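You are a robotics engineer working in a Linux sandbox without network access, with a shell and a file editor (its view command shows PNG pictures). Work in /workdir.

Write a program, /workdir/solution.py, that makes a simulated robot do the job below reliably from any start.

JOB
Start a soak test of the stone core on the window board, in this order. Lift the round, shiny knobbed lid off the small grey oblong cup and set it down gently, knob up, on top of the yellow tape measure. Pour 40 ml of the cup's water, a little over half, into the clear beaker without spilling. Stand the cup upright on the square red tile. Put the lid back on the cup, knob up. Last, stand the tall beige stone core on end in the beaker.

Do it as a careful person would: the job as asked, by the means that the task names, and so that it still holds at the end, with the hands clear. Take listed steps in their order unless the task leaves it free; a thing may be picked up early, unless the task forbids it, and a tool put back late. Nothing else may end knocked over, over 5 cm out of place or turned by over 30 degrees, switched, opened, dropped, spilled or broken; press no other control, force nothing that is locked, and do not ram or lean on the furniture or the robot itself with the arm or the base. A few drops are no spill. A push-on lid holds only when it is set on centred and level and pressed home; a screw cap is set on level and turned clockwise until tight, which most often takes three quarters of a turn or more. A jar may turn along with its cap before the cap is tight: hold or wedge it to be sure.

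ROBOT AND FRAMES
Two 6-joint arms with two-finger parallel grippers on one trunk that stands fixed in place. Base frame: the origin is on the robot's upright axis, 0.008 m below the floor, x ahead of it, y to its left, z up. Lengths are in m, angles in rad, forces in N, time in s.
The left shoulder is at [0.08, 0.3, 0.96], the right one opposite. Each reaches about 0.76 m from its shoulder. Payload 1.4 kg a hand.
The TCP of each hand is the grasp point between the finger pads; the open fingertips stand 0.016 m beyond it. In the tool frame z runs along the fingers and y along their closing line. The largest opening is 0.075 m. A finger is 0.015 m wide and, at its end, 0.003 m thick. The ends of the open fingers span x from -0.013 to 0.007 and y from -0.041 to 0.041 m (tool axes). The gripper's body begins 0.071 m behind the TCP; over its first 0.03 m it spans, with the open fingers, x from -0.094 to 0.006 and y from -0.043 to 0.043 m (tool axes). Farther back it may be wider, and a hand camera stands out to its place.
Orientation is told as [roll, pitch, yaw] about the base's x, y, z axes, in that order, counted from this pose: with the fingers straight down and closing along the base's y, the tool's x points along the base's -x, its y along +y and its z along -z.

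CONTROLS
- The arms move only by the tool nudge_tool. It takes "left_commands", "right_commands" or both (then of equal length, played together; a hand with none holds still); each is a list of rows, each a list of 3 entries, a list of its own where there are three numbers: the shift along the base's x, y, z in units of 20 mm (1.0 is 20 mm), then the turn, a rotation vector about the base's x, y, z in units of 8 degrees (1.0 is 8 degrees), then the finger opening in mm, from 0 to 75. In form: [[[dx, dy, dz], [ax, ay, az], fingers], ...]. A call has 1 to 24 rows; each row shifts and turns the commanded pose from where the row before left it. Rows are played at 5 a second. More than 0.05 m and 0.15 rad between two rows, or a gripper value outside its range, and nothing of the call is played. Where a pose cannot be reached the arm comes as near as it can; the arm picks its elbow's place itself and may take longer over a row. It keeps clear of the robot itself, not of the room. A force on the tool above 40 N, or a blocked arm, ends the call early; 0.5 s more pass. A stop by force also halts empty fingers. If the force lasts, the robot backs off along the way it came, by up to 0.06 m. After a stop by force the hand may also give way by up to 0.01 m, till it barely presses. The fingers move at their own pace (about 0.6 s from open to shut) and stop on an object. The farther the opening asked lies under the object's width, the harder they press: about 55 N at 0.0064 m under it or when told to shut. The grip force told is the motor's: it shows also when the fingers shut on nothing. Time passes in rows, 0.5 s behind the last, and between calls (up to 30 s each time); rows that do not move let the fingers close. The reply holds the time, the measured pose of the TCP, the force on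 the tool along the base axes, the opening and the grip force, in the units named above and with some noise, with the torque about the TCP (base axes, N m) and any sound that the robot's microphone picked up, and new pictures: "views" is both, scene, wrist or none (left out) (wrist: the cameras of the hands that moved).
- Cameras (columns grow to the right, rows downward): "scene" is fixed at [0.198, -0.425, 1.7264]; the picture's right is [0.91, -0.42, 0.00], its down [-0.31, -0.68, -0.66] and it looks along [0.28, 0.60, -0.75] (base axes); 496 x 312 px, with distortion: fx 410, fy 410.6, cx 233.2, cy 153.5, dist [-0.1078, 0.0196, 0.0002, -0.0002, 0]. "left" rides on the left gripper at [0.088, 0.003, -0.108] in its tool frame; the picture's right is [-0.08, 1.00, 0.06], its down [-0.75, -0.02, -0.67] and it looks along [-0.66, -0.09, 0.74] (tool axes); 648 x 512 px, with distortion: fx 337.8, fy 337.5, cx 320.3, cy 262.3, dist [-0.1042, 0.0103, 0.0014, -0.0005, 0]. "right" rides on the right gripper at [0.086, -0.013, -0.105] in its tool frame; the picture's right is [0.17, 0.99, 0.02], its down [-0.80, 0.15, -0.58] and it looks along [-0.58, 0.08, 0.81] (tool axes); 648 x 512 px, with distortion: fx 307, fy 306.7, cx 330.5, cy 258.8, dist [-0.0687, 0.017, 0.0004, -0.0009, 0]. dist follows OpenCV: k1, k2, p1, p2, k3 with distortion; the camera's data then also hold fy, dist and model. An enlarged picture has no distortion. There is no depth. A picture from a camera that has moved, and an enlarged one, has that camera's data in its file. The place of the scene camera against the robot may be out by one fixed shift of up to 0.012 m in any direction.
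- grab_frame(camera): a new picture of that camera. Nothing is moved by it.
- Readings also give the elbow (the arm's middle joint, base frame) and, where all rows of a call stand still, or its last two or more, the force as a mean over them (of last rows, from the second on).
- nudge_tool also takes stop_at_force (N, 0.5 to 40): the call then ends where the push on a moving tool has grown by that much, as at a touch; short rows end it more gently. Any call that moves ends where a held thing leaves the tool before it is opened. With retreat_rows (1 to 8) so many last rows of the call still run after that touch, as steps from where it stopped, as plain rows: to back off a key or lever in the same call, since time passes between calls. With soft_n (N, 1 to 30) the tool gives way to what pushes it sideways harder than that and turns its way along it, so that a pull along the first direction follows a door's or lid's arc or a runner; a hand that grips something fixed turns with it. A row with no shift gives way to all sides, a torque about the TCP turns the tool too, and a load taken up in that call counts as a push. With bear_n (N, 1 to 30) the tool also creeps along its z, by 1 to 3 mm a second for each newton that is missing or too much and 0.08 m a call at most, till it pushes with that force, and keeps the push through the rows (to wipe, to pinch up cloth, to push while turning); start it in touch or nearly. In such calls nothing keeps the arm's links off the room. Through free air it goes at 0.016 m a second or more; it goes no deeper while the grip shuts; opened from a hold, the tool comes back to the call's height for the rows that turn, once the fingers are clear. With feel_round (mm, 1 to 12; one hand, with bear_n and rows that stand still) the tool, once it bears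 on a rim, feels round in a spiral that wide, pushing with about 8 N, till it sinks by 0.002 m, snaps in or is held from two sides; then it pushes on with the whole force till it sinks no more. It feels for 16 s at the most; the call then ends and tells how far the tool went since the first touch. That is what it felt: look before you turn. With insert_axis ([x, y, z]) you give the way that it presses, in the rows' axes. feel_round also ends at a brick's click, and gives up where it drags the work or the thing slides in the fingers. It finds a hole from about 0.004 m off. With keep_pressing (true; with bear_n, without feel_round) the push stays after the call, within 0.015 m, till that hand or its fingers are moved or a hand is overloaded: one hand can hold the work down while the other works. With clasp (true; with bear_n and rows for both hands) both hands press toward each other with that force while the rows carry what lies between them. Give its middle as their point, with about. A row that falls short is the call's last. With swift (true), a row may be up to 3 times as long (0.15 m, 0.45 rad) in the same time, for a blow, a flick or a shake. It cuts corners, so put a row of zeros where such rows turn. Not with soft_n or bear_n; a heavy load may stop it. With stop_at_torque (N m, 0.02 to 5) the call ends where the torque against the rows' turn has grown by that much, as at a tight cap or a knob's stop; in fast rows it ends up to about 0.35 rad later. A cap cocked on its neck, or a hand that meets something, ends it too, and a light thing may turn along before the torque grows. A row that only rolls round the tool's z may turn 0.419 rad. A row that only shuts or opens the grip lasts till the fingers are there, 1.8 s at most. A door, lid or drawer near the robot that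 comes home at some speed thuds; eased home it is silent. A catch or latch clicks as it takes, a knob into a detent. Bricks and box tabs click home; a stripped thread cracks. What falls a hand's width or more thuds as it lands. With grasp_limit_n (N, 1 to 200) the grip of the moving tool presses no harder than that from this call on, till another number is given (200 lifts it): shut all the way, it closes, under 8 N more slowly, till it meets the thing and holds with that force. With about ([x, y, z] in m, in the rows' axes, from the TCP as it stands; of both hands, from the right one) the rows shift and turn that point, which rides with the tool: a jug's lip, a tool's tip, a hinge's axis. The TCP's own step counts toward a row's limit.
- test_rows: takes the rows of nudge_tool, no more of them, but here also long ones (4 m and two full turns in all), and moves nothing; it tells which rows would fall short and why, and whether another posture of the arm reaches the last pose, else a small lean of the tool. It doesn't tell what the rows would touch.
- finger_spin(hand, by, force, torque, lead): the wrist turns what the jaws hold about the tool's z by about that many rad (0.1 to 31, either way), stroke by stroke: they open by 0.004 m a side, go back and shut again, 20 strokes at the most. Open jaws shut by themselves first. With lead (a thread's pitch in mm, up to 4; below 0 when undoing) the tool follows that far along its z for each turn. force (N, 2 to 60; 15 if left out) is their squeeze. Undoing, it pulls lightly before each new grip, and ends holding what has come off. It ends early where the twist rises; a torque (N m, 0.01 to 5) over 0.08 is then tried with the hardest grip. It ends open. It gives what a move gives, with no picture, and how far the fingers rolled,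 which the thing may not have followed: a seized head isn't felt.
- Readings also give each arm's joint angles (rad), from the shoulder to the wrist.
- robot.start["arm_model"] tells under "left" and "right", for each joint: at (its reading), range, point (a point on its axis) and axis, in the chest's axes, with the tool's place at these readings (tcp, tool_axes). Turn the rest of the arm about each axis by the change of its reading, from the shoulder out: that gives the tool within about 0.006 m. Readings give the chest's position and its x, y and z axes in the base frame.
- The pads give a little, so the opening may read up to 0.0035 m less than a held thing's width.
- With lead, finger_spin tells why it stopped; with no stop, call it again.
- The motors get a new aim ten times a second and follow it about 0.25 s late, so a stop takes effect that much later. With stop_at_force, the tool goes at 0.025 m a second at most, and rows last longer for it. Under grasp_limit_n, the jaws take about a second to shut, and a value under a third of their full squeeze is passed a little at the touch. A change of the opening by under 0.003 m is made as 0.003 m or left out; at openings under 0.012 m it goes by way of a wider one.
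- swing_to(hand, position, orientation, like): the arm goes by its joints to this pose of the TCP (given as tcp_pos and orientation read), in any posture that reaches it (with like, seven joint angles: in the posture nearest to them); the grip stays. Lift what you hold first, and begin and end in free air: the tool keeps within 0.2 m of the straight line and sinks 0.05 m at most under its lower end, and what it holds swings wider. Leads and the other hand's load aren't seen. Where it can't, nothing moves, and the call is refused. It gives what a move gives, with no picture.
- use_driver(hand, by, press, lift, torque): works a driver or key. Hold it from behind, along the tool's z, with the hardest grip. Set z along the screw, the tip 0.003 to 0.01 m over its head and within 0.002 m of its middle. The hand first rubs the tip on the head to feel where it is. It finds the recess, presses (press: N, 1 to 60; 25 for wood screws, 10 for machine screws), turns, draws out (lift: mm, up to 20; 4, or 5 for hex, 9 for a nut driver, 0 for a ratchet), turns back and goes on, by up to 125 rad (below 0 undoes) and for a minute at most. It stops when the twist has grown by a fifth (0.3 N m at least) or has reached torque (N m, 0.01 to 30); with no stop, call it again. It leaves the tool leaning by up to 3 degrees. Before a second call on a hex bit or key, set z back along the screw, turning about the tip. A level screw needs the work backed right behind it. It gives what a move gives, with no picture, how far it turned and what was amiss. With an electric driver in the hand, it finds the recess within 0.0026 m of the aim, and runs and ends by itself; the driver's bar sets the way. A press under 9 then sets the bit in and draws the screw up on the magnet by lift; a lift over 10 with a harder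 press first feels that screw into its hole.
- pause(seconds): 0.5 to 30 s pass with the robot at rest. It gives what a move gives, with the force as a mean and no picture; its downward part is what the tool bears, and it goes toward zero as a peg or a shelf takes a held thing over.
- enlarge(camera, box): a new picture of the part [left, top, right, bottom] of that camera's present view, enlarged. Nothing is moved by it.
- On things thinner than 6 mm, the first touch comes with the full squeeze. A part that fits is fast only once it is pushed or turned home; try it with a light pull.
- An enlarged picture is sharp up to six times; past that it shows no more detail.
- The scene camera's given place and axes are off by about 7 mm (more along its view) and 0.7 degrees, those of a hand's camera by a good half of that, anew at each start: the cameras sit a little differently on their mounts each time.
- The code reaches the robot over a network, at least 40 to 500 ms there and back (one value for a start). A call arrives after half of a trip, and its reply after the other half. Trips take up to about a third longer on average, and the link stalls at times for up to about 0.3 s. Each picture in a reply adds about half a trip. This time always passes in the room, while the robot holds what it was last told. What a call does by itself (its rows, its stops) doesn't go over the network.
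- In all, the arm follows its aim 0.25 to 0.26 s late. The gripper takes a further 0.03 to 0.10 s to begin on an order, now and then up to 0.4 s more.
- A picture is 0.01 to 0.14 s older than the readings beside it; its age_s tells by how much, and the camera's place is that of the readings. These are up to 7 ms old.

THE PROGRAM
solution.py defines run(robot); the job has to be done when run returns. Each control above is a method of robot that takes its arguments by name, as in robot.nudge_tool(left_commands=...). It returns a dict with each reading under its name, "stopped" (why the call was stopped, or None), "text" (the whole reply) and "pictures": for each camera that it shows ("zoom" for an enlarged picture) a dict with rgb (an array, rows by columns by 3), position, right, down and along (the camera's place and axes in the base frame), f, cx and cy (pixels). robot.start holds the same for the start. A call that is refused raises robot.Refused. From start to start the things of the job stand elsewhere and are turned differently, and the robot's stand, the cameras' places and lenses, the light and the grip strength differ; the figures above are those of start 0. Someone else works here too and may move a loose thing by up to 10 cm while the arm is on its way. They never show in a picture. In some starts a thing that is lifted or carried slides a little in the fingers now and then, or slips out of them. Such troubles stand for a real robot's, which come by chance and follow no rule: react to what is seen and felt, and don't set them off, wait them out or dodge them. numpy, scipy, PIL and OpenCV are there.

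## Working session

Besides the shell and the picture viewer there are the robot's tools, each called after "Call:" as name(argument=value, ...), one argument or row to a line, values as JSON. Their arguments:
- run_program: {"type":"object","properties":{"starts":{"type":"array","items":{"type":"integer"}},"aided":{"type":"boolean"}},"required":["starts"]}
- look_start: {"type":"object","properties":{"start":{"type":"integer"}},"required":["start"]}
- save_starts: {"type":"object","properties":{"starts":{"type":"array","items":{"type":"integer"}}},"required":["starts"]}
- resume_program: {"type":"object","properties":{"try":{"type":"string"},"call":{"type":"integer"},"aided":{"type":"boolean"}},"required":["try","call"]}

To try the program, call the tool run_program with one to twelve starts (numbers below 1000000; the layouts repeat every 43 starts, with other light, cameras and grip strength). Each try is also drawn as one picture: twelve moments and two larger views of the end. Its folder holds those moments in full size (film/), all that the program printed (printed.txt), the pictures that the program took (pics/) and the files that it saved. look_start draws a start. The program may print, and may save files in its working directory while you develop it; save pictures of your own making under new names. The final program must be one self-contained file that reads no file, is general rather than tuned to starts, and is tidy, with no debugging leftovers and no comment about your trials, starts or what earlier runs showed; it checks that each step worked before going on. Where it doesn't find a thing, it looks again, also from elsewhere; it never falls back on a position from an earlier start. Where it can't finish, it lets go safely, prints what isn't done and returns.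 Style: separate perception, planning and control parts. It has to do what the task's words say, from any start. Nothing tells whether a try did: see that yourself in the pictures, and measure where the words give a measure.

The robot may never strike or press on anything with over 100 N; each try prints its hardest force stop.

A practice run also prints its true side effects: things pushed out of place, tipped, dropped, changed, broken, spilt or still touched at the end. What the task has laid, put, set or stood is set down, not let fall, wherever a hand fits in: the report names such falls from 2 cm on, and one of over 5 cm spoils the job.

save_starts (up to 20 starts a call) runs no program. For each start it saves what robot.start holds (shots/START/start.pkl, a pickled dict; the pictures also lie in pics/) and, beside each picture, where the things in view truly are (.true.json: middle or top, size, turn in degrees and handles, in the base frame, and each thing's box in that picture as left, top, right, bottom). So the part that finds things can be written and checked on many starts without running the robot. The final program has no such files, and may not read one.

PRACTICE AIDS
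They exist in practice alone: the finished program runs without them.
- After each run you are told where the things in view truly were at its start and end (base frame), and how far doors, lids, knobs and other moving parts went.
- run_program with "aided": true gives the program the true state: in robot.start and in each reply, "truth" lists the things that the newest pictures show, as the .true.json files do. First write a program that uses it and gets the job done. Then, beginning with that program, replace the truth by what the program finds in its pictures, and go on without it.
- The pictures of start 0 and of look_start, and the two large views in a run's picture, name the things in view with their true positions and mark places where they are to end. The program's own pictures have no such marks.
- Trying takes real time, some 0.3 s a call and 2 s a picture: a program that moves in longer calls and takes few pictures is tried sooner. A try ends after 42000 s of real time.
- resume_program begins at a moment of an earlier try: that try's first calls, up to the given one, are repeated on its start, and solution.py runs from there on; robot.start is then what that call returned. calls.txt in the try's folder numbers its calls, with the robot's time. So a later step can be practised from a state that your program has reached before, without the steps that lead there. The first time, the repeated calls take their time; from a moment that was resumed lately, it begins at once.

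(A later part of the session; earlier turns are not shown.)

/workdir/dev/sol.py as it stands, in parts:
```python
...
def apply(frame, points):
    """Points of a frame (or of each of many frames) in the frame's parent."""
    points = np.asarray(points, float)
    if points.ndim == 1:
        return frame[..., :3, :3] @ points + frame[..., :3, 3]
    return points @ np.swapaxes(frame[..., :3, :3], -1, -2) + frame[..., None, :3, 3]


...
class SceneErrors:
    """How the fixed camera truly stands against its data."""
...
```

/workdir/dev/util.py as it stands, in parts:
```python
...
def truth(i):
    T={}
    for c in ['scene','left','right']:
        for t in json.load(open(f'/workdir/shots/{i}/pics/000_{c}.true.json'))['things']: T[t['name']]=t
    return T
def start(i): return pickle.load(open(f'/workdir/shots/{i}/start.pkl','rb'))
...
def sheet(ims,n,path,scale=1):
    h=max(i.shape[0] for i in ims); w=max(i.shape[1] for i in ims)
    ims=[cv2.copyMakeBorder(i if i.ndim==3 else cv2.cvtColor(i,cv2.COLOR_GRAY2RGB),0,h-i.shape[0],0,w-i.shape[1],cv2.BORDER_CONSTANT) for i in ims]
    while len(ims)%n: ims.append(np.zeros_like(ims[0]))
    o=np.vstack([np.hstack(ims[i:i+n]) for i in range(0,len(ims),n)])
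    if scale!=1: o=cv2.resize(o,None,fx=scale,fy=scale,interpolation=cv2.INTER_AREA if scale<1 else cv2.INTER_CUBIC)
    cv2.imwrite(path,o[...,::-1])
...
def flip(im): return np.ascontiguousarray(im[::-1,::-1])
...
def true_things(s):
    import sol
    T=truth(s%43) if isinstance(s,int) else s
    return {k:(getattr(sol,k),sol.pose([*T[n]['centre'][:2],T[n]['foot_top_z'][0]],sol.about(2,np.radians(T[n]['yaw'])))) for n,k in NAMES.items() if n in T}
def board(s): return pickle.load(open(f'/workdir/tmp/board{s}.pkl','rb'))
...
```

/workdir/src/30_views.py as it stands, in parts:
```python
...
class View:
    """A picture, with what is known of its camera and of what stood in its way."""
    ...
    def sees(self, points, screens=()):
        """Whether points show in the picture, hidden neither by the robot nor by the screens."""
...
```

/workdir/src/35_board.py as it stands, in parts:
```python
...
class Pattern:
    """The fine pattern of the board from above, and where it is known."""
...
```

```bash
cd /workdir && cat src/25_things.py src/30_views.py
```

```text
# ======================================================================================
# Models of the things
# ======================================================================================

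def ring(height, half_length, half_width=None, radius=None, count=40):
    """A level circle, or a level oblong with round corners."""
    half_width, radius = half_width or half_length, radius or half_length
    angles = (np.arange(count) + 0.5) * 2 * np.pi / count
    outward = np.c_[np.cos(angles), np.sin(angles)]
    corners = np.sign(outward) * [half_length - radius, half_width - radius]
    return np.c_[corners + radius * outward / np.cos(np.pi / count), np.full(count, height)]


def edge_points(edges, spacing):
    """Points, tangents and shades along groups of straight edges, each (begins, ends, shade).

    The shade is 1 if an edge is lighter on its right, -1 if on its left, 0 if that isn't known.
    """
    begins, ends = (np.vstack([group[k] for group in edges]) for k in (0, 1))
    shades = np.concatenate([np.full(len(group[0]), group[2]) for group in edges])
    lengths = norm(ends - begins, axis=1)
    run = np.cumsum(lengths)
    places = np.arange(spacing / 2, run[-1], spacing)
    edge = np.searchsorted(run, places)
    tangents = (ends - begins)[edge] / lengths[edge, None]
    return ends[edge] - (run[edge] - places)[:, None] * tangents, tangents, shades[edge]


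class Shape:
    """A thing's form, with the origin in the middle of its foot and x along its length.

    Each convex part is a stack of rings (mm). Lines are rings that show from above besides the
    parts' contours, each with its shade: 1 if it is lighter outside.
    """

    def __init__(self, parts, lines, size=1.0):
        self.parts, self.lines, self.size = parts, lines, size
        self.meshes = [self._rings(part) for part in parts]
        self.hulls = [self._rings(part, 12).reshape(-1, 3) for part in parts]
        self.corners = np.vstack(self.hulls)
        self.height = self.corners[:, 2].max()

    def _rings(self, rows, count=40):
        return np.array([ring(*np.multiply(row, self.size / 1000), count=count) for row in rows])

    def scaled(self, factor):
        return Shape(self.parts, self.lines, self.size * factor)

    def outline(self, eye):
        """Points, tangents and shades of the edges that show from the eye."""
        edges = [(*pair, 0) for mesh in self.meshes for pair in self._contour(mesh, eye)]
        edges += [(line, np.roll(line, -1, 0), shade)
                  for line, shade in zip(self._rings(self.lines), self.lines.values())
                  if eye[2] > line[0, 2]]
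        return edge_points(edges, 0.0025)

    @staticmethod
    def _contour(mesh, eye):
        beside = np.roll(mesh, -1, 1)
        normals = np.cross((beside - mesh)[1:], np.diff(mesh, axis=0))
        facing = (normals * (eye - mesh[1:])).sum(-1) > 0
        bands = np.vstack([eye[2] < mesh[0, :, 2], facing, eye[2] > mesh[-1, :, 2]])
        level, rising = bands[1:] != bands[:-1], facing != np.roll(facing, 1, 1)
        return (mesh[level], beside[level]), (mesh[:-1][rising], mesh[1:][rising])


LID = Shape([[(0, 34), (4, 34), (7.5, 6)], [(8, 4.2), (17, 4.2)],
             [(17.2, 5.5), (18.7, 9.7), (24.7, 9.7), (27, 5.5)]], {})
CUP = Shape([[(0, 39.3, 19.3, 5), (1.5, 42.7, 22.7, 8.3), (5, 44.2, 24.2, 9.8),
              (73.8, 50, 30, 11), (75, 49.2, 29.2, 10.2)]], {(74.7, 47.5, 27.5, 8.5): 1})
BEAKER = Shape([[(0, 40), (90, 40)]], {(90, 37.8): 1, (90, 40): -1, (3, 37.5): -1})
CORE = Shape([[(0, 28), (143.5, 28), (145, 26.5)]], {})
TILE = Shape([[(0, 75, 75, 1), (20, 75, 75, 1)]], {})
TAPE = Shape([[(0, 30, 23, 5), (8, 38, 31, 12), (38, 38, 31, 12), (47, 35, 28, 10),
               (52, 27, 20, 5)]], {(52.5, 15, 12, 1): 0})
# ======================================================================================
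# Perception: pictures, and fitting outlines to their edges
# ======================================================================================

class Lens:
    """A camera's projection."""

    def __init__(self, picture):
        self.focal = np.array([picture["f"], picture.get("fy", picture["f"])], float)
        self.centre = np.array([picture["cx"], picture["cy"]], float) - 0.5
        self.bend = [float(k) for k in picture.get("dist", np.zeros(4))[:4]]
        self.size = np.array(picture["rgb"].shape[1::-1])

    def _distort(self, flat):
        k1, k2, p1, p2 = self.bend
        x, y = flat[..., 0], flat[..., 1]
        r = x * x + y * y
        gain = 1 + r * (k1 + k2 * r)
        return np.stack([x * gain + 2 * p1 * x * y + p2 * (r + 2 * x * x),
                         y * gain + p1 * (r + 2 * y * y) + 2 * p2 * x * y], -1)

    def pixels(self, points):
        """Pixels of points in the camera's frame; what lies behind falls outside the picture."""
        depth = np.maximum(points[..., 2], 0.5 * np.hypot(points[..., 0], points[..., 1]) + 1e-9)
        flat = self._distort(points[..., :2] / depth[..., None])
        return np.where((depth > points[..., 2])[..., None], -1e3, flat * self.focal + self.centre)

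    def rays(self, pixels):
        """The lines of sight through pixels, in the camera's frame."""
        flat = seen = (pixels - self.centre) / self.focal
        for _ in range(10 if any(self.bend) else 0):
            flat = np.clip(flat + seen - self._distort(flat), -2, 2)
        return np.concatenate([flat, np.ones_like(flat[..., :1])], -1)

    def frames(self, pixels, border=3):
        """Whether pixels lie in the picture."""
        return ((pixels >= border) & (pixels < self.size - border)).all(-1)


def camera_pose(picture):
    """The camera's pose as a picture's data give it."""
    axes = np.column_stack([picture["right"], picture["down"], picture["along"]])
    return pose(picture["position"], Rotation.from_matrix(axes).as_matrix())


class View:
    """A picture, with what is known of its camera and of what stood in its way."""

    def __init__(self, picture, errors, posture=None, screens=()):
        self.rgb = picture["rgb"]
        self.lens = Lens(picture)
        self.given = camera_pose(picture)
        self.errors, self.posture, self.screens = errors, posture, list(screens)
        self.place()

    def place(self):
        """Work out the true poses of the camera and its tool from the errors known by now."""
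        self.pose, self.tool = self.errors.correct(self.given, self.posture)

    def carried_to(self, tool):
        """A hand camera's view, as if its tool had this pose."""
        view = copy(self)
        view.pose, view.tool, view.screens = tool @ inv(self.tool) @ self.pose, tool, []
        return view

    @property
    def eye(self):
        return self.pose[:3, 3]

    def scale(self, point):
        """Pixels to the metre at a point."""
        return self.lens.focal[0] / norm(point - self.eye)

    @cached_property
    def tones(self):
        """The picture's smoothed logarithm, in which contrasts don't depend on the light."""
        return cv2.GaussianBlur(np.log(self.rgb.astype(np.float32) + 20), (0, 0), 0.7)

    def normals(self, points, tangents):
        """The directions in the picture that lie across edges, to their left."""
        along = self.project(points + 1e-4 * tangents) - self.project(points)
        return along[..., ::-1] * [1, -1] / (norm(along, axis=-1, keepdims=True) + 1e-12)

    def project(self, points):
        return self.lens.pixels((points - self.eye) @ self.pose[:3, :3])

    def cast(self, rays, height):
        """Where lines of sight meet a level plane."""
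        rays = rays @ self.pose[:3, :3].T
        return self.eye + rays * ((self.eye[2] - height) / np.maximum(-rays[..., 2:], 1e-3))

    def sees(self, points, screens=()):
        """Whether points show in the picture, hidden neither by the robot nor by the screens."""
        seen = self.lens.frames(self.project(points))
        for solid in [*self.screens, *screens]:
            seen[seen] = ~solid.hides(self.eye, points[seen])
        if self.posture:
            into_tool = inv(self.tool)
            for solid in hand_solids(round(self.posture.opening, 3)):
                seen[seen] = ~solid.hides(apply(into_tool, self.eye),
                                          apply(into_tool, points[seen]))
        return seen


def sample(image, pixels):
    """An image's values at a two-dimensional array of pixels."""
    return cv2.remap(image, pixels.astype(np.float32), None, cv2.INTER_LINEAR,
                     borderMode=cv2.BORDER_REPLICATE)


class EdgeProbe:
    """The picture's edges that lie across an expected outline, near each of its points."""

    STEP = 0.5

    def __init__(self, view, outline, reach):
        points, tangents, shades = outline
        self.view, self.points = view, points
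        self.pixels = view.project(points)
        self.normals = view.normals(points, tangents)
        along = self.normals[:, ::-1] * [1, -1]
        offsets = np.arange(-reach - 1, reach + 1.01, self.STEP)
        spots = self.pixels[:, None] + offsets[:, None] * self.normals[:, None]
        left, middle, right = (sample(view.tones, spots + shift * along[:, None])
                               for shift in (-1.5, 0, 1.5))
        change = np.gradient((left + middle + right) / 3, self.STEP, axis=1)
        across = norm(change, axis=2) * (change.sum(2) * shades[:, None] <= 0)
        askew = norm(right - left, axis=2) / 3
        before, here, after = across[:, :-2], across[:, 1:-1], across[:, 2:]
        peak = (here > before) & (here >= after)
        fine = 0.5 * (after - before) / np.maximum(2 * here - before - after, 1e-9)
        self.offsets = offsets[1:-1] + self.STEP * np.where(peak, fine, 0)
        self.weights = peak * here**2 / (here**2 + 0.03**2 + (3 * askew[:, 1:-1])**2)

    def nearest(self, expected, width):
        """For each point, the offset of the edges near the expected one, and their weight."""
        weights = self.weights * np.exp(-0.5 * ((self.offsets - expected[:, None]) / width)**2)
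        total = weights.sum(1)
        return (weights * self.offsets).sum(1) / (total + 1e-9), total

    def slopes(self, centre, freedoms):
        """How far each point moves across the outline (pixels) with each freedom."""
        moves = freedoms[:, None, :3] + np.cross(freedoms[:, None, 3:], self.points - centre)
        moved = self.view.project(self.points + 1e-3 * moves) - self.pixels
        return (moved * self.normals).sum(-1).T / 1e-3


@dataclass
class Fit:
    """A fitted pose, how well edges bear it out (0 to 1), and the share of it that showed."""
    pose: np.ndarray
    support: float = 0.0
    shown: float = 0.0


def doubled(normals):
    """Directions as vectors of twice their angle, which are the same for both ways."""
    x, y = normals[..., 0], normals[..., 1]
    return np.stack([x * x - y * y, 2 * x * y], -1)


def grain(tones, blur):
    """The doubled direction across the edge at each pixel; nearly 1 long where it is clear."""
    tones = cv2.GaussianBlur(tones, (0, 0), blur)
    x, y = (cv2.Scharr(tones, -1, 1 - k, k, scale=blur / 32) for k in (0, 1))
    xx, yy, xy = (cv2.transform(a * b, np.ones((1, 3))) for a, b in ((x, x), (y, y), (x, y)))
    strength = xx + yy + 0.02**2
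    return cv2.GaussianBlur(cv2.merge([(xx - yy) / strength, 2 * xy / strength]), (0, 0), blur)


class OutlineFitter:
    """Moves a frame until its outline lies on the edges in some views.

    outline(eye) gives points and tangents in the frame. Each row of freedoms is a step that the
    frame may take, as long as it is likely to be. Screens hide parts of it; None hides nothing.
    """

    def __init__(self, outline, views, freedoms, screens=()):
        self.outline, self.views, self.freedoms, self.screens = outline, views, freedoms, screens

    def fit(self, frame, search=True):
        """The best pose near the given one."""
        return self._refine(self._search(frame) if search else frame)

    def _sightings(self, frame):
        for view in self.views:
            points, tangents, shades = self.outline(apply(inv(frame), view.eye))
            points, tangents = apply(frame, points), tangents @ frame[:3, :3].T
            seen = (view.lens.frames(view.project(points)) if self.screens is None
                    else view.sees(points, self.screens))
            if seen.sum() >= 10:
                yield view, (points[seen], tangents[seen], shades[seen]), seen.mean()

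    def _search(self, frame):
        """Try many poses, widely at first and then around the best."""
        random, best = np.random.default_rng(0), np.zeros(len(self.freedoms))
        reach = norm(self.freedoms[:, :3], axis=1).max()
        for spread in (1.0, 0.3):
            tries = best + spread * random.standard_normal((800, len(best)))
            moves = nudged(frame, tries @ self.freedoms) @ inv(frame)
            scores = -0.2 * (tries**2).sum(1)
            for view, (points, tangents, _), _ in self._sightings(frame):
                points, tangents = points[::2], tangents[::2]
                blur = max(0.8, spread * reach * view.scale(frame[:3, 3]) / 7)
                found = sample(grain(view.tones, blur), view.project(apply(moves, points)))
                scores += (found * doubled(view.normals(points, tangents))).sum((1, 2))
            best = tries[scores.argmax()]
        return nudged(frame, best @ self.freedoms)

    def _refine(self, frame):
        """Draw each point of the outline to the edges next to it, by least squares."""
        fit, taken = Fit(frame), np.zeros(len(self.freedoms))
        for widths in ((2.5, 2.5, 2, 2, 1.5), (1.5, 1.2, 1, 1, 1)):
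            sightings = list(self._sightings(frame))
            if not sightings:
                return fit
            probes = [EdgeProbe(view, outline, 6) for view, outline, _ in sightings]
            slopes = [probe.slopes(frame[:3, 3], self.freedoms) for probe in probes]
            step = np.zeros(len(taken))
            for width in widths:
                matrix, vector, support = np.eye(len(taken)), -taken, []
                for probe, slope in zip(probes, slopes):
                    offsets, weights = probe.nearest(slope @ step, width)
                    support.append(np.minimum(weights, 1))
                    weights = weights / (weights + 0.3)
                    matrix = matrix + slope.T @ (slope * weights[:, None])
                    vector = vector + slope.T @ (offsets * weights)
                step = np.linalg.solve(matrix, vector)
            frame, taken = nudged(frame, step @ self.freedoms), taken + step
            fit = Fit(frame, np.concatenate(support).mean(), max(s[2] for s in sightings))
        return fit
```

```bash
cd /workdir && cat src/35_board.py src/70_arm.py dev/ex6.py dev/util.py dev/build.py
```

```text
# ======================================================================================
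# Perception: the board's pattern as the measure for cameras and arms
# ======================================================================================

class Chart:
    """A raster of a level plane in front of the robot: columns along x, rows along y."""

    CORNER, EXTENT = np.array([0.22, -0.45]), np.array([0.64, 1.12])

    def __init__(self, step):
        self.step = step
        self.size = tuple(np.round(self.EXTENT / step).astype(int).tolist())

    def places(self, cells, height):
        """The points at (column, row) pairs."""
        return np.insert(self.CORNER + (cells + 0.5) * self.step, 2, height, axis=-1)

    def draw(self, view, image, height, screens=()):
        """An image of a view as it looks from above on a plane, and where the plane shows."""
        coarse = Chart(0.008)
        points = coarse.places(np.dstack(np.meshgrid(*map(np.arange, coarse.size))), height)
        steep = view.eye[2] - height > 0.2 * norm(points - view.eye, axis=-1)
        seen = np.float32(steep & view.sees(points, screens))
        pixels = cv2.resize(np.float32(view.project(points)), self.size)
        return sample(image, pixels), cv2.resize(seen, self.size) > 0.999


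FINE = Chart(0.001)


class Pattern:
    """The fine pattern of the board from above, and where it is known."""

    HALF = 10

    def __init__(self, image, known):
        self.image, self.known = image, known

    @classmethod
    def of(cls, view, height, screens=()):
        tones, seen = FINE.draw(view, view.tones.mean(2), height, screens)
        fine = cv2.GaussianBlur(tones, (0, 0), 1) - cv2.GaussianBlur(tones, (0, 0), 4)
        return cls(np.uint8(np.clip(128 + 400 * fine, 0, 255)), seen)

    def match(self, other, reach):
        """Cells of this pattern, and the cells at most reach away where the other shows them."""
        size = 2 * self.HALF + 1
        shared = cv2.erode(np.uint8(self.known & other.known), np.ones((size, size)), borderValue=0)
        stride = max(10, int(np.sqrt(shared.sum() / 400)))
        padded = cv2.copyMakeBorder(other.image, *[reach] * 4, cv2.BORDER_REPLICATE)
        pairs = []
        for y, x in np.argwhere(shared[::stride, ::stride]) * stride - self.HALF:
            peak = self._peak(cv2.matchTemplate(
                padded[y:y + size + 2 * reach, x:x + size + 2 * reach],
                self.image[y:y + size, x:x + size], cv2.TM_CCOEFF_NORMED))
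            if peak is not None:
                pairs.append([[x, y], peak + [x, y] - reach])
        pairs = np.reshape(pairs, (-1, 2, 2)) + self.HALF
        if len(pairs) >= 15:
            agree = cv2.findHomography(pairs[:, 0], pairs[:, 1], cv2.RANSAC, 1.2)[1]
            pairs = pairs[agree.ravel() > 0]
        return (pairs[:, 0], pairs[:, 1]) if len(pairs) >= 15 else None

    @staticmethod
    def _peak(scores):
        _, best, _, (x, y) = cv2.minMaxLoc(scores)
        if best < 0.65 or min(x, y) == 0 or max(x, y) == len(scores) - 1:
            return None
        (a, b, c), (d, e, f), (g, h, i) = scores[y - 1:y + 2, x - 1:x + 2].tolist()
        skew = (c + g - a - i) / 4
        curvature = np.array([[2 * e - d - f, skew], [skew, 2 * e - b - h]])
        least, most = np.linalg.eigvalsh(curvature)
        if least < max(0.01, 0.08 * most):
            return None
        return [x, y] + np.linalg.solve(curvature, [(f - d) / 2, (h - b) / 2])

    def agrees(self, other):
        """Where both patterns show the same."""
        first, second = (np.float32(pattern.image) - 128 for pattern in (self, other))
        both, one, two = (cv2.blur(a * b, (17, 17))
                          for a, b in ((first, second), (first, first), (second, second)))
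        return self.known & other.known & (both > 0.35 * (one + two) + 7)


def estimate(values, covariance, misfit, rounds):
    """Update values and their covariance so that the misfits (rows of two) become small."""
    root, taken = np.linalg.cholesky(covariance), np.zeros(len(values))
    for _ in range(rounds):
        now = values + root @ taken
        errors = misfit(now)
        slopes = np.array([(misfit(now + 1e-3 * step) - errors).ravel() / 1e-3 for step in root.T])
        sizes = norm(errors, axis=1)
        weighted = slopes * np.repeat(1 / (1 + (sizes / np.median(sizes) / 3)**2), 2)
        matrix = np.eye(len(values)) + weighted @ slopes.T
        taken = taken - np.linalg.solve(matrix, taken + weighted @ errors.ravel())
    return values + root @ taken, root @ inv(matrix) @ root.T


def calibrate_mount(views):
    """Find how a hand's camera sits, from the fingers that all its views show alike."""
    view = views[0].carried_to(np.eye(4))
    view.rgb = sum(np.float32(each.rgb) for each in views) / len(views)
    chains = [chain for edges in FINGER_EDGES for chain in both_fingers(edges, view.posture.opening)]
    outline = edge_points([(chain[:-1], chain[1:], 0) for chain in chains], 0.0015)
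    fit = OutlineFitter(lambda eye: outline, [view], np.eye(6) * 0.004, None).fit(np.eye(4))
    if fit.support < 0.4:
        raise Trouble("the hand's camera doesn't show its fingers")
    mount = inv(fit.pose) @ nudged(np.eye(4), view.errors.values[ArmErrors.MOUNT])
    view.errors.values[ArmErrors.MOUNT] = step_between(np.eye(4), mount)


class Board:
    """The board's height, pattern and extent, from views of one hand, whose errors come with it."""

    def __init__(self, views, height):
        self.height = height
        errors = views[0].errors
        prior = np.r_[errors.values, height], np.diag(np.r_[errors.SPREAD, 0.04]**2)
        self._adopt(views, prior[0])
        for reach, apart in ((36, 2), (6, len(views))):
            links = self._links(views, reach, apart)
            if len(links) < 4:
                raise Trouble("the window board isn't in sight")
            values, covariance = estimate(*prior, partial(self._misfit, views, links), 5)
            self._adopt(views, values)
            errors.covariance = covariance[:-1, :-1]
        self.pattern = self._mosaic(views)

    def _adopt(self, views, values):
        views[0].errors.values, self.height = values[:-1], values[-1]
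        for view in views:
            view.place()

    def _links(self, views, reach, apart):
        """Pairs of views, with the first one's rays to spots and the second one's pixels of them."""
        patterns, links = [Pattern.of(view, self.height) for view in views], []
        for i, j in combinations(range(len(views)), 2):
            cells = patterns[i].match(patterns[j], reach) if j - i <= apart else None
            if cells:
                first, second = (view.project(FINE.places(spots, self.height))
                                 for view, spots in zip((views[i], views[j]), cells))
                links.append((views[i], views[i].lens.rays(first), views[j], second))
        return links

    def _misfit(self, views, links, values):
        self._adopt(views, values)
        return np.vstack([second.project(first.cast(rays, self.height)) - pixels
                          for first, rays, second, pixels in links]) / 3

    def _mosaic(self, views):
        """Blend the views where they agree: there the board lies bare."""
        patterns = [Pattern.of(view, self.height) for view in views]
        votes = np.zeros((len(views), *FINE.size[::-1]), np.uint8)
        for i, j in combinations(range(len(views)), 2):
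            votes[[i, j]] += patterns[i].agrees(patterns[j])
        total = votes.sum(0, dtype=np.float32)
        image = sum(np.float32(pattern.image) * count[..., None]
                    for pattern, count in zip(patterns, votes))
        return Pattern(np.uint8((image + 0.128) / (total[..., None] + 0.001)), total >= 2)

    def align(self, view, reach=8, screens=()):
        """Correct the errors of a view's camera by the part of the board that it shows."""
        cells = self.pattern.match(Pattern.of(view, self.height, screens), reach)
        if cells is None:
            return False
        spots, seeming = (FINE.places(each, self.height) for each in cells)
        pixels, errors = view.project(seeming), view.errors

        def misfit(values):
            errors.values = values
            view.place()
            return (view.project(spots) - pixels) / 2

        errors.values, errors.covariance = estimate(
            errors.values, errors.covariance + np.diag(errors.DRIFT**2), misfit, 3)
        view.place()
        return True
# ======================================================================================
# Control: one arm
# ======================================================================================

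BRISK, STEADY, SLOW, GENTLE = 0.16, 0.1, 0.05, 0.02
ROW_TIME = 0.2


class Stopped(Trouble):
    """The robot ended a move early."""


class Arm:
    """Moves a hand to true poses, in spite of its soft joints and their friction."""

    LAG = np.array([0.004, 0.013, 0.005, 0.006, 0.007, 0.005])
    SOFTNESS = np.array([0, 0.004, 0.004, 0.01, 0.01, 0.01])
    LEVERS = np.array([0.2, 0.2, 0.2, 0.15, 0.15, 0.15])

    def __init__(self, robot, side):
        self.robot, self.side = robot, side
        self.linkage = Linkage(robot.start, side)
        self.errors = ArmErrors(self.linkage)
        self.opening, self.load = WIDE_OPEN, 0.0
        self.way, self.trim = np.zeros(6), np.zeros(6)
        self._read(robot.start)
        self.command = self.aim = self.posture.tool
        self.mount = inv(self.posture.tool) @ camera_pose(robot.start["pictures"][side])

    @property
    def tool(self):
        """The tool's true pose."""
        return self.errors.true_tool(self.posture)

    def _read(self, reply):
        rotation = Rotation.from_euler("xyz", reply[self.side + "_orientation"]).as_matrix()
        self._note(pose(reply[self.side + "_tcp_pos"], rotation @ FINGERS_DOWN),
                   reply[self.side + "_opening"])

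    def _note(self, tool, opening):
        self.posture = Posture(tool, self.linkage.inverse(tool)[0], opening, self.load, self.way)

    def look(self):
        """A new view from the hand's camera."""
        picture = self.robot.grab_frame(camera=self.side)["pictures"][self.side]
        self._note(camera_pose(picture) @ inv(self.mount), self.posture.opening)
        return View(picture, self.errors, self.posture)

    def follow(self, path, speed, **options):
        """Move along true tool poses, setting off and arriving softly."""
        joints = self.linkage.inverse(path)[0]
        steps = step_between(path[:-1], path[1:])
        effort = np.max([norm(steps[:, :3], axis=1), 0.25 * norm(steps[:, 3:], axis=1),
                         (self.LEVERS * abs(np.diff(joints, axis=0))).max(1)], axis=0)
        run = np.r_[0, np.cumsum(effort + 1e-9)]
        rows = np.arange(int(np.ceil(run[-1] / speed / ROW_TIME)) + 3)
        pace = np.minimum(np.minimum(rows + 1, len(rows) - rows - 0.5), 3.5)
        marks = run[-1] * np.cumsum(pace) / pace.sum()
        self.play(np.column_stack([np.interp(marks, run, each) for each in joints.T]), **options)

    def play(self, joints, **options):
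        """Go through true joint angles, one set to a row."""
        commands, last = [], self.linkage.inverse(self.aim)[0]
        for angles in joints:
            self.way, last = np.clip(self.way + (angles - last) / 0.002, -1, 1), angles
            sag = self.SOFTNESS * self.linkage.torques(angles, self.load, np.zeros(4))
            commands.append(angles - self.errors.offsets(angles, self.load, self.way)
                            + self.LAG * self.way - sag + self.trim)
        self.aim = self.linkage.forward(last)[0]
        self._send(self.linkage.forward(np.array(commands))[0], options)

    def _send(self, commands, options):
        steps = step_between(np.r_[[self.command], commands[:-1]], commands)
        rows = []
        for step in steps:
            parts = 1 + int(max(norm(step[:3]) / 0.049, norm(step[3:]) / 0.147))
            rows += parts * [[(step[:3] / parts / 0.02).tolist(),
                              (step[3:] / parts / (8 * DEG)).tolist(), 1000 * self.opening]]
        self.command = commands[-1]
        for first in range(0, len(rows), 24):
            reply = self.robot.nudge_tool(
                **{self.side + "_commands": rows[first:first + 24]}, **options)
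            self._read(reply)
            if reply["stopped"]:
                self.command, self.aim, self.trim = self.posture.tool, self.tool, np.zeros(6)
                raise Stopped(f"the {self.side} arm stopped: {reply['stopped']}")
import pickle
SURVEY = [(0.30, 0.30, 1.08, 25, -5, -10), (0.34, 0.18, 1.07, 30, -65, -60),
          (0.39, 0.26, 1.17, 40, -5, -80), (0.30, 0.20, 1.07, 30, 20, -30),
          (0.25, 0.13, 1.14, 35, -25, -20), (0.37, 0.09, 1.08, 40, 20, 70),
          (0.30, 0.28, 1.07, 30, 40, 70), (0.38, 0.04, 1.08, 30, -40, 80)]
def run(robot):
    np.set_printoptions(precision=0,suppress=True,linewidth=200)
    L,R=Arm(robot,'left'),Arm(robot,'right'); out=dict(views=[])
    try:
        t=R.aim; back=pose([.24,t[1,3],t[2,3]],aimed(.2,0))
        R.follow(line(t,back,pose([.2,-.46,1.0],aimed(.2,-.8))),BRISK)
        t=L.aim; L.follow(line(t,pose([.29,t[1,3],1.04],aimed(.3,0))),BRISK); E=[]
        for c in SURVEY:
            P=arc(L.aim,pose(c[:3],aimed(*np.array(c[3:])*DEG)),L.linkage.base)
            L.follow(P,BRISK); a=L.tool; v=L.look(); print(int(1e4*norm(step_between(a,L.tool)[:3])),end=' '); out['views'].append(v)
            E.append((L.linkage.inverse(L.tool)[0]-L.linkage.inverse(L.aim)[0])*1000*L.way)
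        print(np.mean(E,0),np.std(E,0))
        r=robot.grab_frame(camera='scene'); out['scene']=r['pictures']['scene']
    finally:
        out['views']=[(dict(rgb=v.rgb,lens=v.lens.__dict__,given=v.given),v.posture.__dict__) for v in out['views']]
        pickle.dump(out,open('survey.pkl','wb'))
import json,pickle,numpy as np,cv2
def truth(i):
    T={}
    for c in ['scene','left','right']:
        for t in json.load(open(f'/workdir/shots/{i}/pics/000_{c}.true.json'))['things']: T[t['name']]=t
    return T
def start(i): return pickle.load(open(f'/workdir/shots/{i}/start.pkl','rb'))
def proj(p,X):
    X=np.asarray(X,float); d=X-p['position']
    z=d@p['along']; x=d@p['right']/z; y=d@p['down']/z
    k=p.get('dist',np.zeros(5)); r=x*x+y*y; g=1+k[0]*r+k[1]*r*r
    return np.stack([p['f']*(x*g+2*k[2]*x*y+k[3]*(r+2*x*x))+p['cx'],p.get('fy',p['f'])*(y*g+k[2]*(r+2*y*y)+2*k[3]*x*y)+p['cy']],-1)
def sheet(ims,n,path,scale=1):
    h=max(i.shape[0] for i in ims); w=max(i.shape[1] for i in ims)
    ims=[cv2.copyMakeBorder(i if i.ndim==3 else cv2.cvtColor(i,cv2.COLOR_GRAY2RGB),0,h-i.shape[0],0,w-i.shape[1],cv2.BORDER_CONSTANT) for i in ims]
    while len(ims)%n: ims.append(np.zeros_like(ims[0]))
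    o=np.vstack([np.hstack(ims[i:i+n]) for i in range(0,len(ims),n)])
    if scale!=1: o=cv2.resize(o,None,fx=scale,fy=scale,interpolation=cv2.INTER_AREA if scale<1 else cv2.INTER_CUBIC)
    cv2.imwrite(path,o[...,::-1])
def circ(c,r,z,n=48):
    a=np.linspace(0,2*np.pi,n); return np.c_[c[0]+r*np.cos(a),c[1]+r*np.sin(a),z+0*a]
def rect(c,s,yaw,z):
    a=np.radians(yaw); u=np.array([np.cos(a),np.sin(a)]); v=np.array([-u[1],u[0]])
    P=[np.r_[np.array(c[:2])+i*u*s[0]/2+j*v*s[1]/2,z] for i,j in [(1,1),(1,-1),(-1,-1),(-1,1),(1,1)]]
    return np.vstack([np.linspace(P[i],P[i+1],10) for i in range(4)])
def curves(T):
    C=[]
    for n,t in T.items():
        if n in('plug',): C.append(circ(t['centre'],.034,t['foot_top_z'][0]))
        if n in('test beaker','stone core'): C+=[circ(t['centre'],t['size'][1]/2,z) for z in t['foot_top_z']]
        if n in('gauging cup','lifted quarry tile','tape measure'): C+=[rect(t['centre'],t['size'],t['yaw'],z) for z in t['foot_top_z']]
    return C
def draw(p,C,col=(0,255,0),im=None):
    im=p['rgb'].copy() if im is None else im
    for c in C:
        d=c-p['position']
        if ((d@p['along'])<0.4*np.linalg.norm(d,axis=1)).any(): continue
        cv2.polylines(im,[np.round(proj(p,c)*16).astype(np.int32)],False,col,1,cv2.LINE_AA,4)
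    return im
def runlog(n,s="*"):
    import glob; return pickle.load(open(glob.glob(f'/workdir/runs/{n:03d}_start{s}/log.pkl')[0],'rb'))
def flip(im): return np.ascontiguousarray(im[::-1,::-1])
def posture_of(r,side,link,load=0):
    import sol
    from scipy.spatial.transform import Rotation
    T=sol.pose(r[side+'_tcp_pos'],Rotation.from_euler('xyz',r[side+'_orientation']).as_matrix()@sol.FINGERS_DOWN)
    q=link.inverse(T)[0]; P=sol.Posture(T,q,r[side+'_opening'],load)
    if 'cmd' in r and r['cmd'][0]==side: P.way=-np.tanh((q-link.inverse(sol.pose(*r['cmd'][1:]))[0])/.004)
    return P
def dots(v,X,im=None,col=(0,255,0),k=1):
    if im is None: im=cv2.resize(v.rgb,None,fx=k,fy=k,interpolation=cv2.INTER_CUBIC)
    for u in v.project(X):
        x,y=np.round((u+.5)*k-.5).astype(int)
        if 0<=x<im.shape[1] and 0<=y<im.shape[0]: im[y,x]=col
    return im
def fat(v,X,k=1,im=None,col=(0,255,0)):
    if im is None: im=cv2.resize(v.rgb,None,fx=k,fy=k,interpolation=cv2.INTER_CUBIC)
    for u in v.project(X): cv2.circle(im,tuple(np.round(((u+.5)*k-.5)*16).astype(int).tolist()),12,col,-1,cv2.LINE_AA,4)
    return im
def mkview(d,P,E):
    import sol
    v=sol.View.__new__(sol.View); v.rgb=d['rgb']; v.lens=sol.Lens.__new__(sol.Lens); v.lens.__dict__=d['lens']; v.given=d['given']; v.errors=E; v.posture=sol.Posture(**P) if P else None; v.screens=[]; v.place(); return v
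def survey(s):
    import sol,glob
    o=pickle.load(open(sorted(glob.glob(f'/workdir/runs/*_start{s}/survey.pkl'))[-1],'rb')); E=sol.ArmErrors(sol.Linkage(start(s%43),'left'))
    return [mkview(d,P,E) for d,P in o['views']],o
NAMES={'plug':'LID','gauging cup':'CUP','test beaker':'BEAKER','stone core':'CORE','lifted quarry tile':'TILE','tape measure':'TAPE'}
def true_things(s):
    import sol
    T=truth(s%43) if isinstance(s,int) else s
    return {k:(getattr(sol,k),sol.pose([*T[n]['centre'][:2],T[n]['foot_top_z'][0]],sol.about(2,np.radians(T[n]['yaw'])))) for n,k in NAMES.items() if n in T}
def board(s): return pickle.load(open(f'/workdir/tmp/board{s}.pkl','rb'))
def crop(v,P,size=300,pad=8,marks=True):
    u=v.project(P); u=u[u[:,0]>-500]; c=(u.min(0)+u.max(0))/2; h=(u.max(0)-u.min(0)).max()/2+pad; k=size/2/h
    up=v.project(P.mean(0)+[0,0,.01])-v.project(P.mean(0)); up/=np.linalg.norm(up); R=k*np.array([[-up[1],up[0]],-up]); M=np.c_[R,size/2-R@c]
    im=cv2.warpAffine(v.rgb,M,(size,size),flags=cv2.INTER_CUBIC)
    if marks:
        for x in u@R.T+M[:,2]: cv2.circle(im,tuple(np.round(x*16).astype(int).tolist()),8,(0,255,0),-1,cv2.LINE_AA,4)
    return im
import glob,sys
def build(extra=()):
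    return '\n\n'.join(open(f).read().rstrip('\n')+'\n' for f in sorted(glob.glob('/workdir/src/*.py'))+list(extra))
if __name__=='__main__':
    open('/workdir/dev/sol.py','w').write(build())
    open('/workdir/solution.py','w').write(build(sys.argv[1:]))
```

```bash
cd /workdir && cat tmp/cal.py; ls tmp runs; python3 - <<'E'
import re
p='src/35_board.py'; s=open(p).read()
s=s.replace("""        image = sum(np.float32(pattern.image) * count[..., None]
                    for pattern, count in zip(patterns, votes))
        return Pattern(np.uint8((image + 0.128) / (total[..., None] + 0.001)), total >= 2)""","""        image = sum(np.float32(pattern.image) * count for pattern, count in zip(patterns, votes))
        return Pattern(np.uint8((image + 0.128) / (total + 0.001)), total >= 2)""")
open(p,'w').write(s)
p='src/25_things.py'; s=open(p).read()
s=s.replace("(52.5, 15, 12, 1)","(52.5, 14.5, 14.5, 1)").replace("(3, 37.5)","(3, 36.5)")
open(p,'w').write(s)
E
python3 dev/build.py dev/ex6.py
```

```text
import sys,time; sys.path.insert(0,'/workdir/dev')
from util import *; from sol import *
cv2.setNumThreads(1)
np.set_printoptions(precision=1,suppress=True,linewidth=200); ims=[]
for s in map(int,sys.argv[1:]):
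    V,o=survey(s); t=time.process_time(); calibrate_mount(V); B=Board(V,.85); t=time.process_time()-t
    Ls=B._links(V,6,8); r=norm(B._misfit(V,Ls,np.r_[V[0].errors.values,B.height]),axis=1)*3
    print(s,'t %.1f dz %.1f'%(t,1000*(B.height-truth(s%43)['gauging cup']['foot_top_z'][0])),len(Ls),len(r),'px %.2f'%np.median(r),V[0].errors.values*1000)
    pickle.dump((V,B),open(f'tmp/board{s}.pkl','wb'))
runs:
003_start0
004_start0
005_start0
006_start0
007_start11
007_start29
007_start6
008_start11
008_start2
009_start0
009_start13
009_start19
009_start23
009_start27
009_start29
009_start31
009_start6

tmp:
T615.pkl
a.png
allposes11.pkl
allposes29.pkl
allposes6.pkl
b.png
board0.pkl
board11.pkl
board13.pkl
board19.pkl
board2.pkl
board23.pkl
board27.pkl
board29.pkl
board31.pkl
board6.pkl
cal.py
cal2.py
cal3.py
cal4.py
fing.py
fr.py
je.py
links.pkl
opt.py
ortho.py
poses11.pkl
poses29.pkl
poses6.pkl
shape.py
shape2.py
t1.py
t2.py
t3.py
tab.py
tab2.py
true0.pkl
true11.pkl
true13.pkl
true19.pkl
true2.pkl
true23.pkl
true27.pkl
true29.pkl
true31.pkl
true6.pkl
v.py
```

View /workdir/start0/pics/000_scene.png

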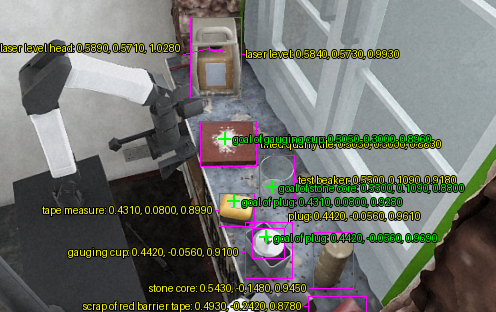

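```bash
cd /workdir && OMP_NUM_THREADS=1 python3 tmp/cal.py 0 2 6 11 13 19 23 27 29 31; cat > tmp/d0.py <<'E'
import sys,time; sys.path.insert(0,'/workdir/dev')
from util import *; from sol import *
V,B=board(int(sys.argv[1]))
sheet([flip(v.rgb) for v in V],3,'tmp/a.png',.8)
E
python3 tmp/d0.py 19
```

```text
0 t 4.1 dz -3.2 26 2316 px 0.29 [ -0.1  10.7   3.7 -51.4   0.8 -45.7   0.    0.   -0.8   0.3 -23.1   3.2   4.7  -6.8   0.8  -0.2   1.7]
2 t 4.0 dz -1.5 26 1996 px 0.41 [  0.4  11.7   0.8 -26.5   7.5 -40.   -0.    0.   -0.2  -1.7 -20.1   3.   -1.7  -6.8   3.1  -0.2  -0.9]
6 t 4.1 dz -3.7 25 1975 px 0.32 [  0.1   1.6   6.6 -58.3 -25.4 -13.3  -0.    0.   -0.3  -0.6 -14.3  -4.1   2.4   5.6   1.5  -7.2   2.9]
11 t 4.0 dz -0.4 25 2064 px 0.34 [  0.1  -2.5  -1.3  13.3   3.6 -38.6   0.    0.   -0.8  -0.9  -7.1   0.1   2.9   0.3   4.4   2.1  -0.3]
13 t 4.0 dz -1.2 27 2378 px 0.24 [ -0.1  11.7   2.1 -20.7   7.2  16.    0.    0.   -0.3   0.6 -23.    4.7   1.   -0.7   3.6  -1.1   1.8]
19 t 4.1 dz 4.2 26 1979 px 0.33 [ -0.2   8.9 -13.1  55.3  48.8 -63.2   0.    0.   -0.6   1.4 -12.7  -1.2  -0.8   5.6  -1.7  -6.4  -4.5]
23 t 4.0 dz 1.9 25 1928 px 0.32 [  0.1   0.1  -0.8  18.8 -29.    1.7   0.    0.   -0.5  -0.4 -12.8  -5.7  -1.5   6.3  -2.4  -0.5  -0.1]
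27 t 4.1 dz -1.4 25 2160 px 0.33 [  0.4  12.7  18.3   6.6   7.7 -17.6   0.    0.   -0.7  -1.2 -29.6   2.2   1.1  -6.8   5.7  -1.5  -4.7]
29 t 4.1 dz -2.2 25 1868 px 0.44 [ -0.   -1.1  -2.2 -26.2  18.4 -69.2   0.    0.   -0.6   0.2  -6.8  12.4  -1.2 -10.2   0.3  -3.5   0.7]
31 t 3.9 dz 0.3 25 2063 px 0.47 [  0.2   0.7  -4.7  25.3 -40.  -46.5   0.    0.   -0.5  -3.8  -5.9   0.3  -0.7   0.4  -5.   -2.6  -7.1]
```

View /workdir/tmp/a.png

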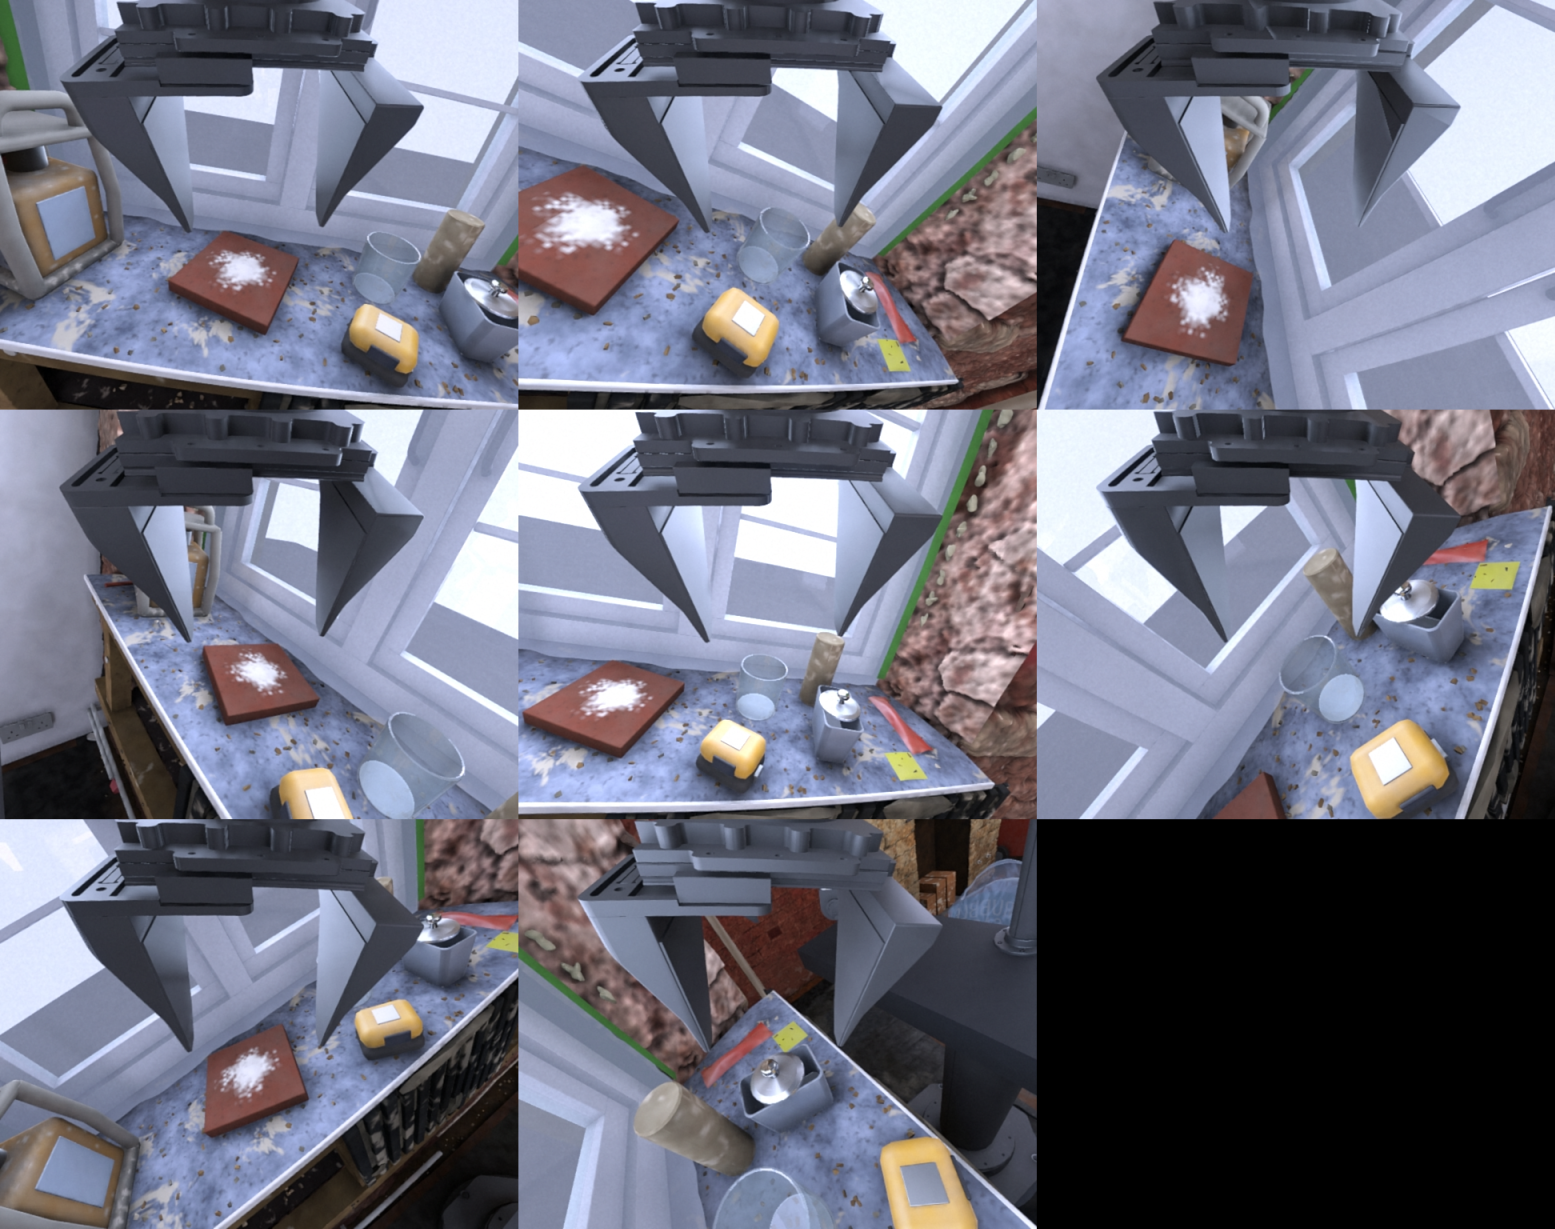

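```bash
cd /workdir && cat > tmp/d1.py <<'E'
import sys,time; sys.path.insert(0,'/workdir/dev')
from util import *; from sol import *
ims=[]
for s in list(range(33))+[43,44,50,54,86]:
    p=start(s)['pictures']['scene']; v=View(p,SceneErrors()); T=true_things(truth(s))
    o={k:round(v.sees(apply(P,sh.corners)).mean(),2) for k,(sh,P) in T.items()}
    print(s,np.round(p['position'],2),int(p['f']),{k:float(x) for k,x in o.items() if x<1})
    if s<30: ims.append(p['rgb'])
sheet(ims,5,'tmp/a.png',.75)
E
python3 tmp/d1.py
```

```text
0 [ 0.2  -0.42  1.73] 410 {}
1 [-0.3   0.64  2.01] 382 {}
2 [ 0.19 -0.69  1.68] 397 {}
3 [ 0.04 -0.65  1.58] 280 {}
4 [ 0.22 -0.59  1.79] 386 {}
5 [ 0.18 -0.42  1.78] 401 {}
6 [ 0.2  -0.4   1.74] 289 {}
7 [-0.09  0.36  1.83] 405 {}
8 [ 0.28 -0.66  1.75] 405 {}
9 [0.21 0.29 1.91] 327 {}
10 [ 0.14 -0.54  1.76] 268 {}
11 [ 0.35 -0.53  1.7 ] 390 {}
12 [0.52 0.7  1.62] 336 {}
13 [ 0.01 -1.2   2.2 ] 386 {}
14 [0.03 0.52 1.72] 343 {}
15 [ 0.33 -0.46  1.76] 397 {}
16 [ 0.27 -0.66  2.08] 390 {}
17 [ 0.05 -0.44  1.68] 283 {}
18 [ 0.2  -0.7   2.02] 405 {}
19 [-0.06  0.82  1.9 ] 397 {}
20 [0.23 0.77 1.56] 340 {}
21 [ 0.01 -0.69  1.63] 292 {}
22 [-0.    0.5   1.69] 355 {}
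23 [ 0.25 -0.52  1.72] 397 {}
24 [0.22 0.86 1.59] 329 {}
25 [ 0.03 -0.46  1.63] 302 {}
26 [0.47 0.67 1.82] 340 {}
27 [-0.14 -0.62  1.88] 382 {}
28 [0.07 0.4  1.84] 407 {}
29 [ 0.29 -0.38  1.81] 394 {}
30 [ 0.14 -0.5   1.69] 270 {}
31 [0.19 0.6  1.69] 359 {}
32 [ 0.1  -0.44  1.62] 320 {}
43 [ 0.02 -0.4   1.66] 390 {}
44 [ 0.35 -0.56  1.68] 401 {}
50 [ 0.2  -0.68  1.61] 394 {}
54 [ 0.2  -0.38  1.76] 397 {}
86 [-0.08 -0.51  2.01] 386 {}
```

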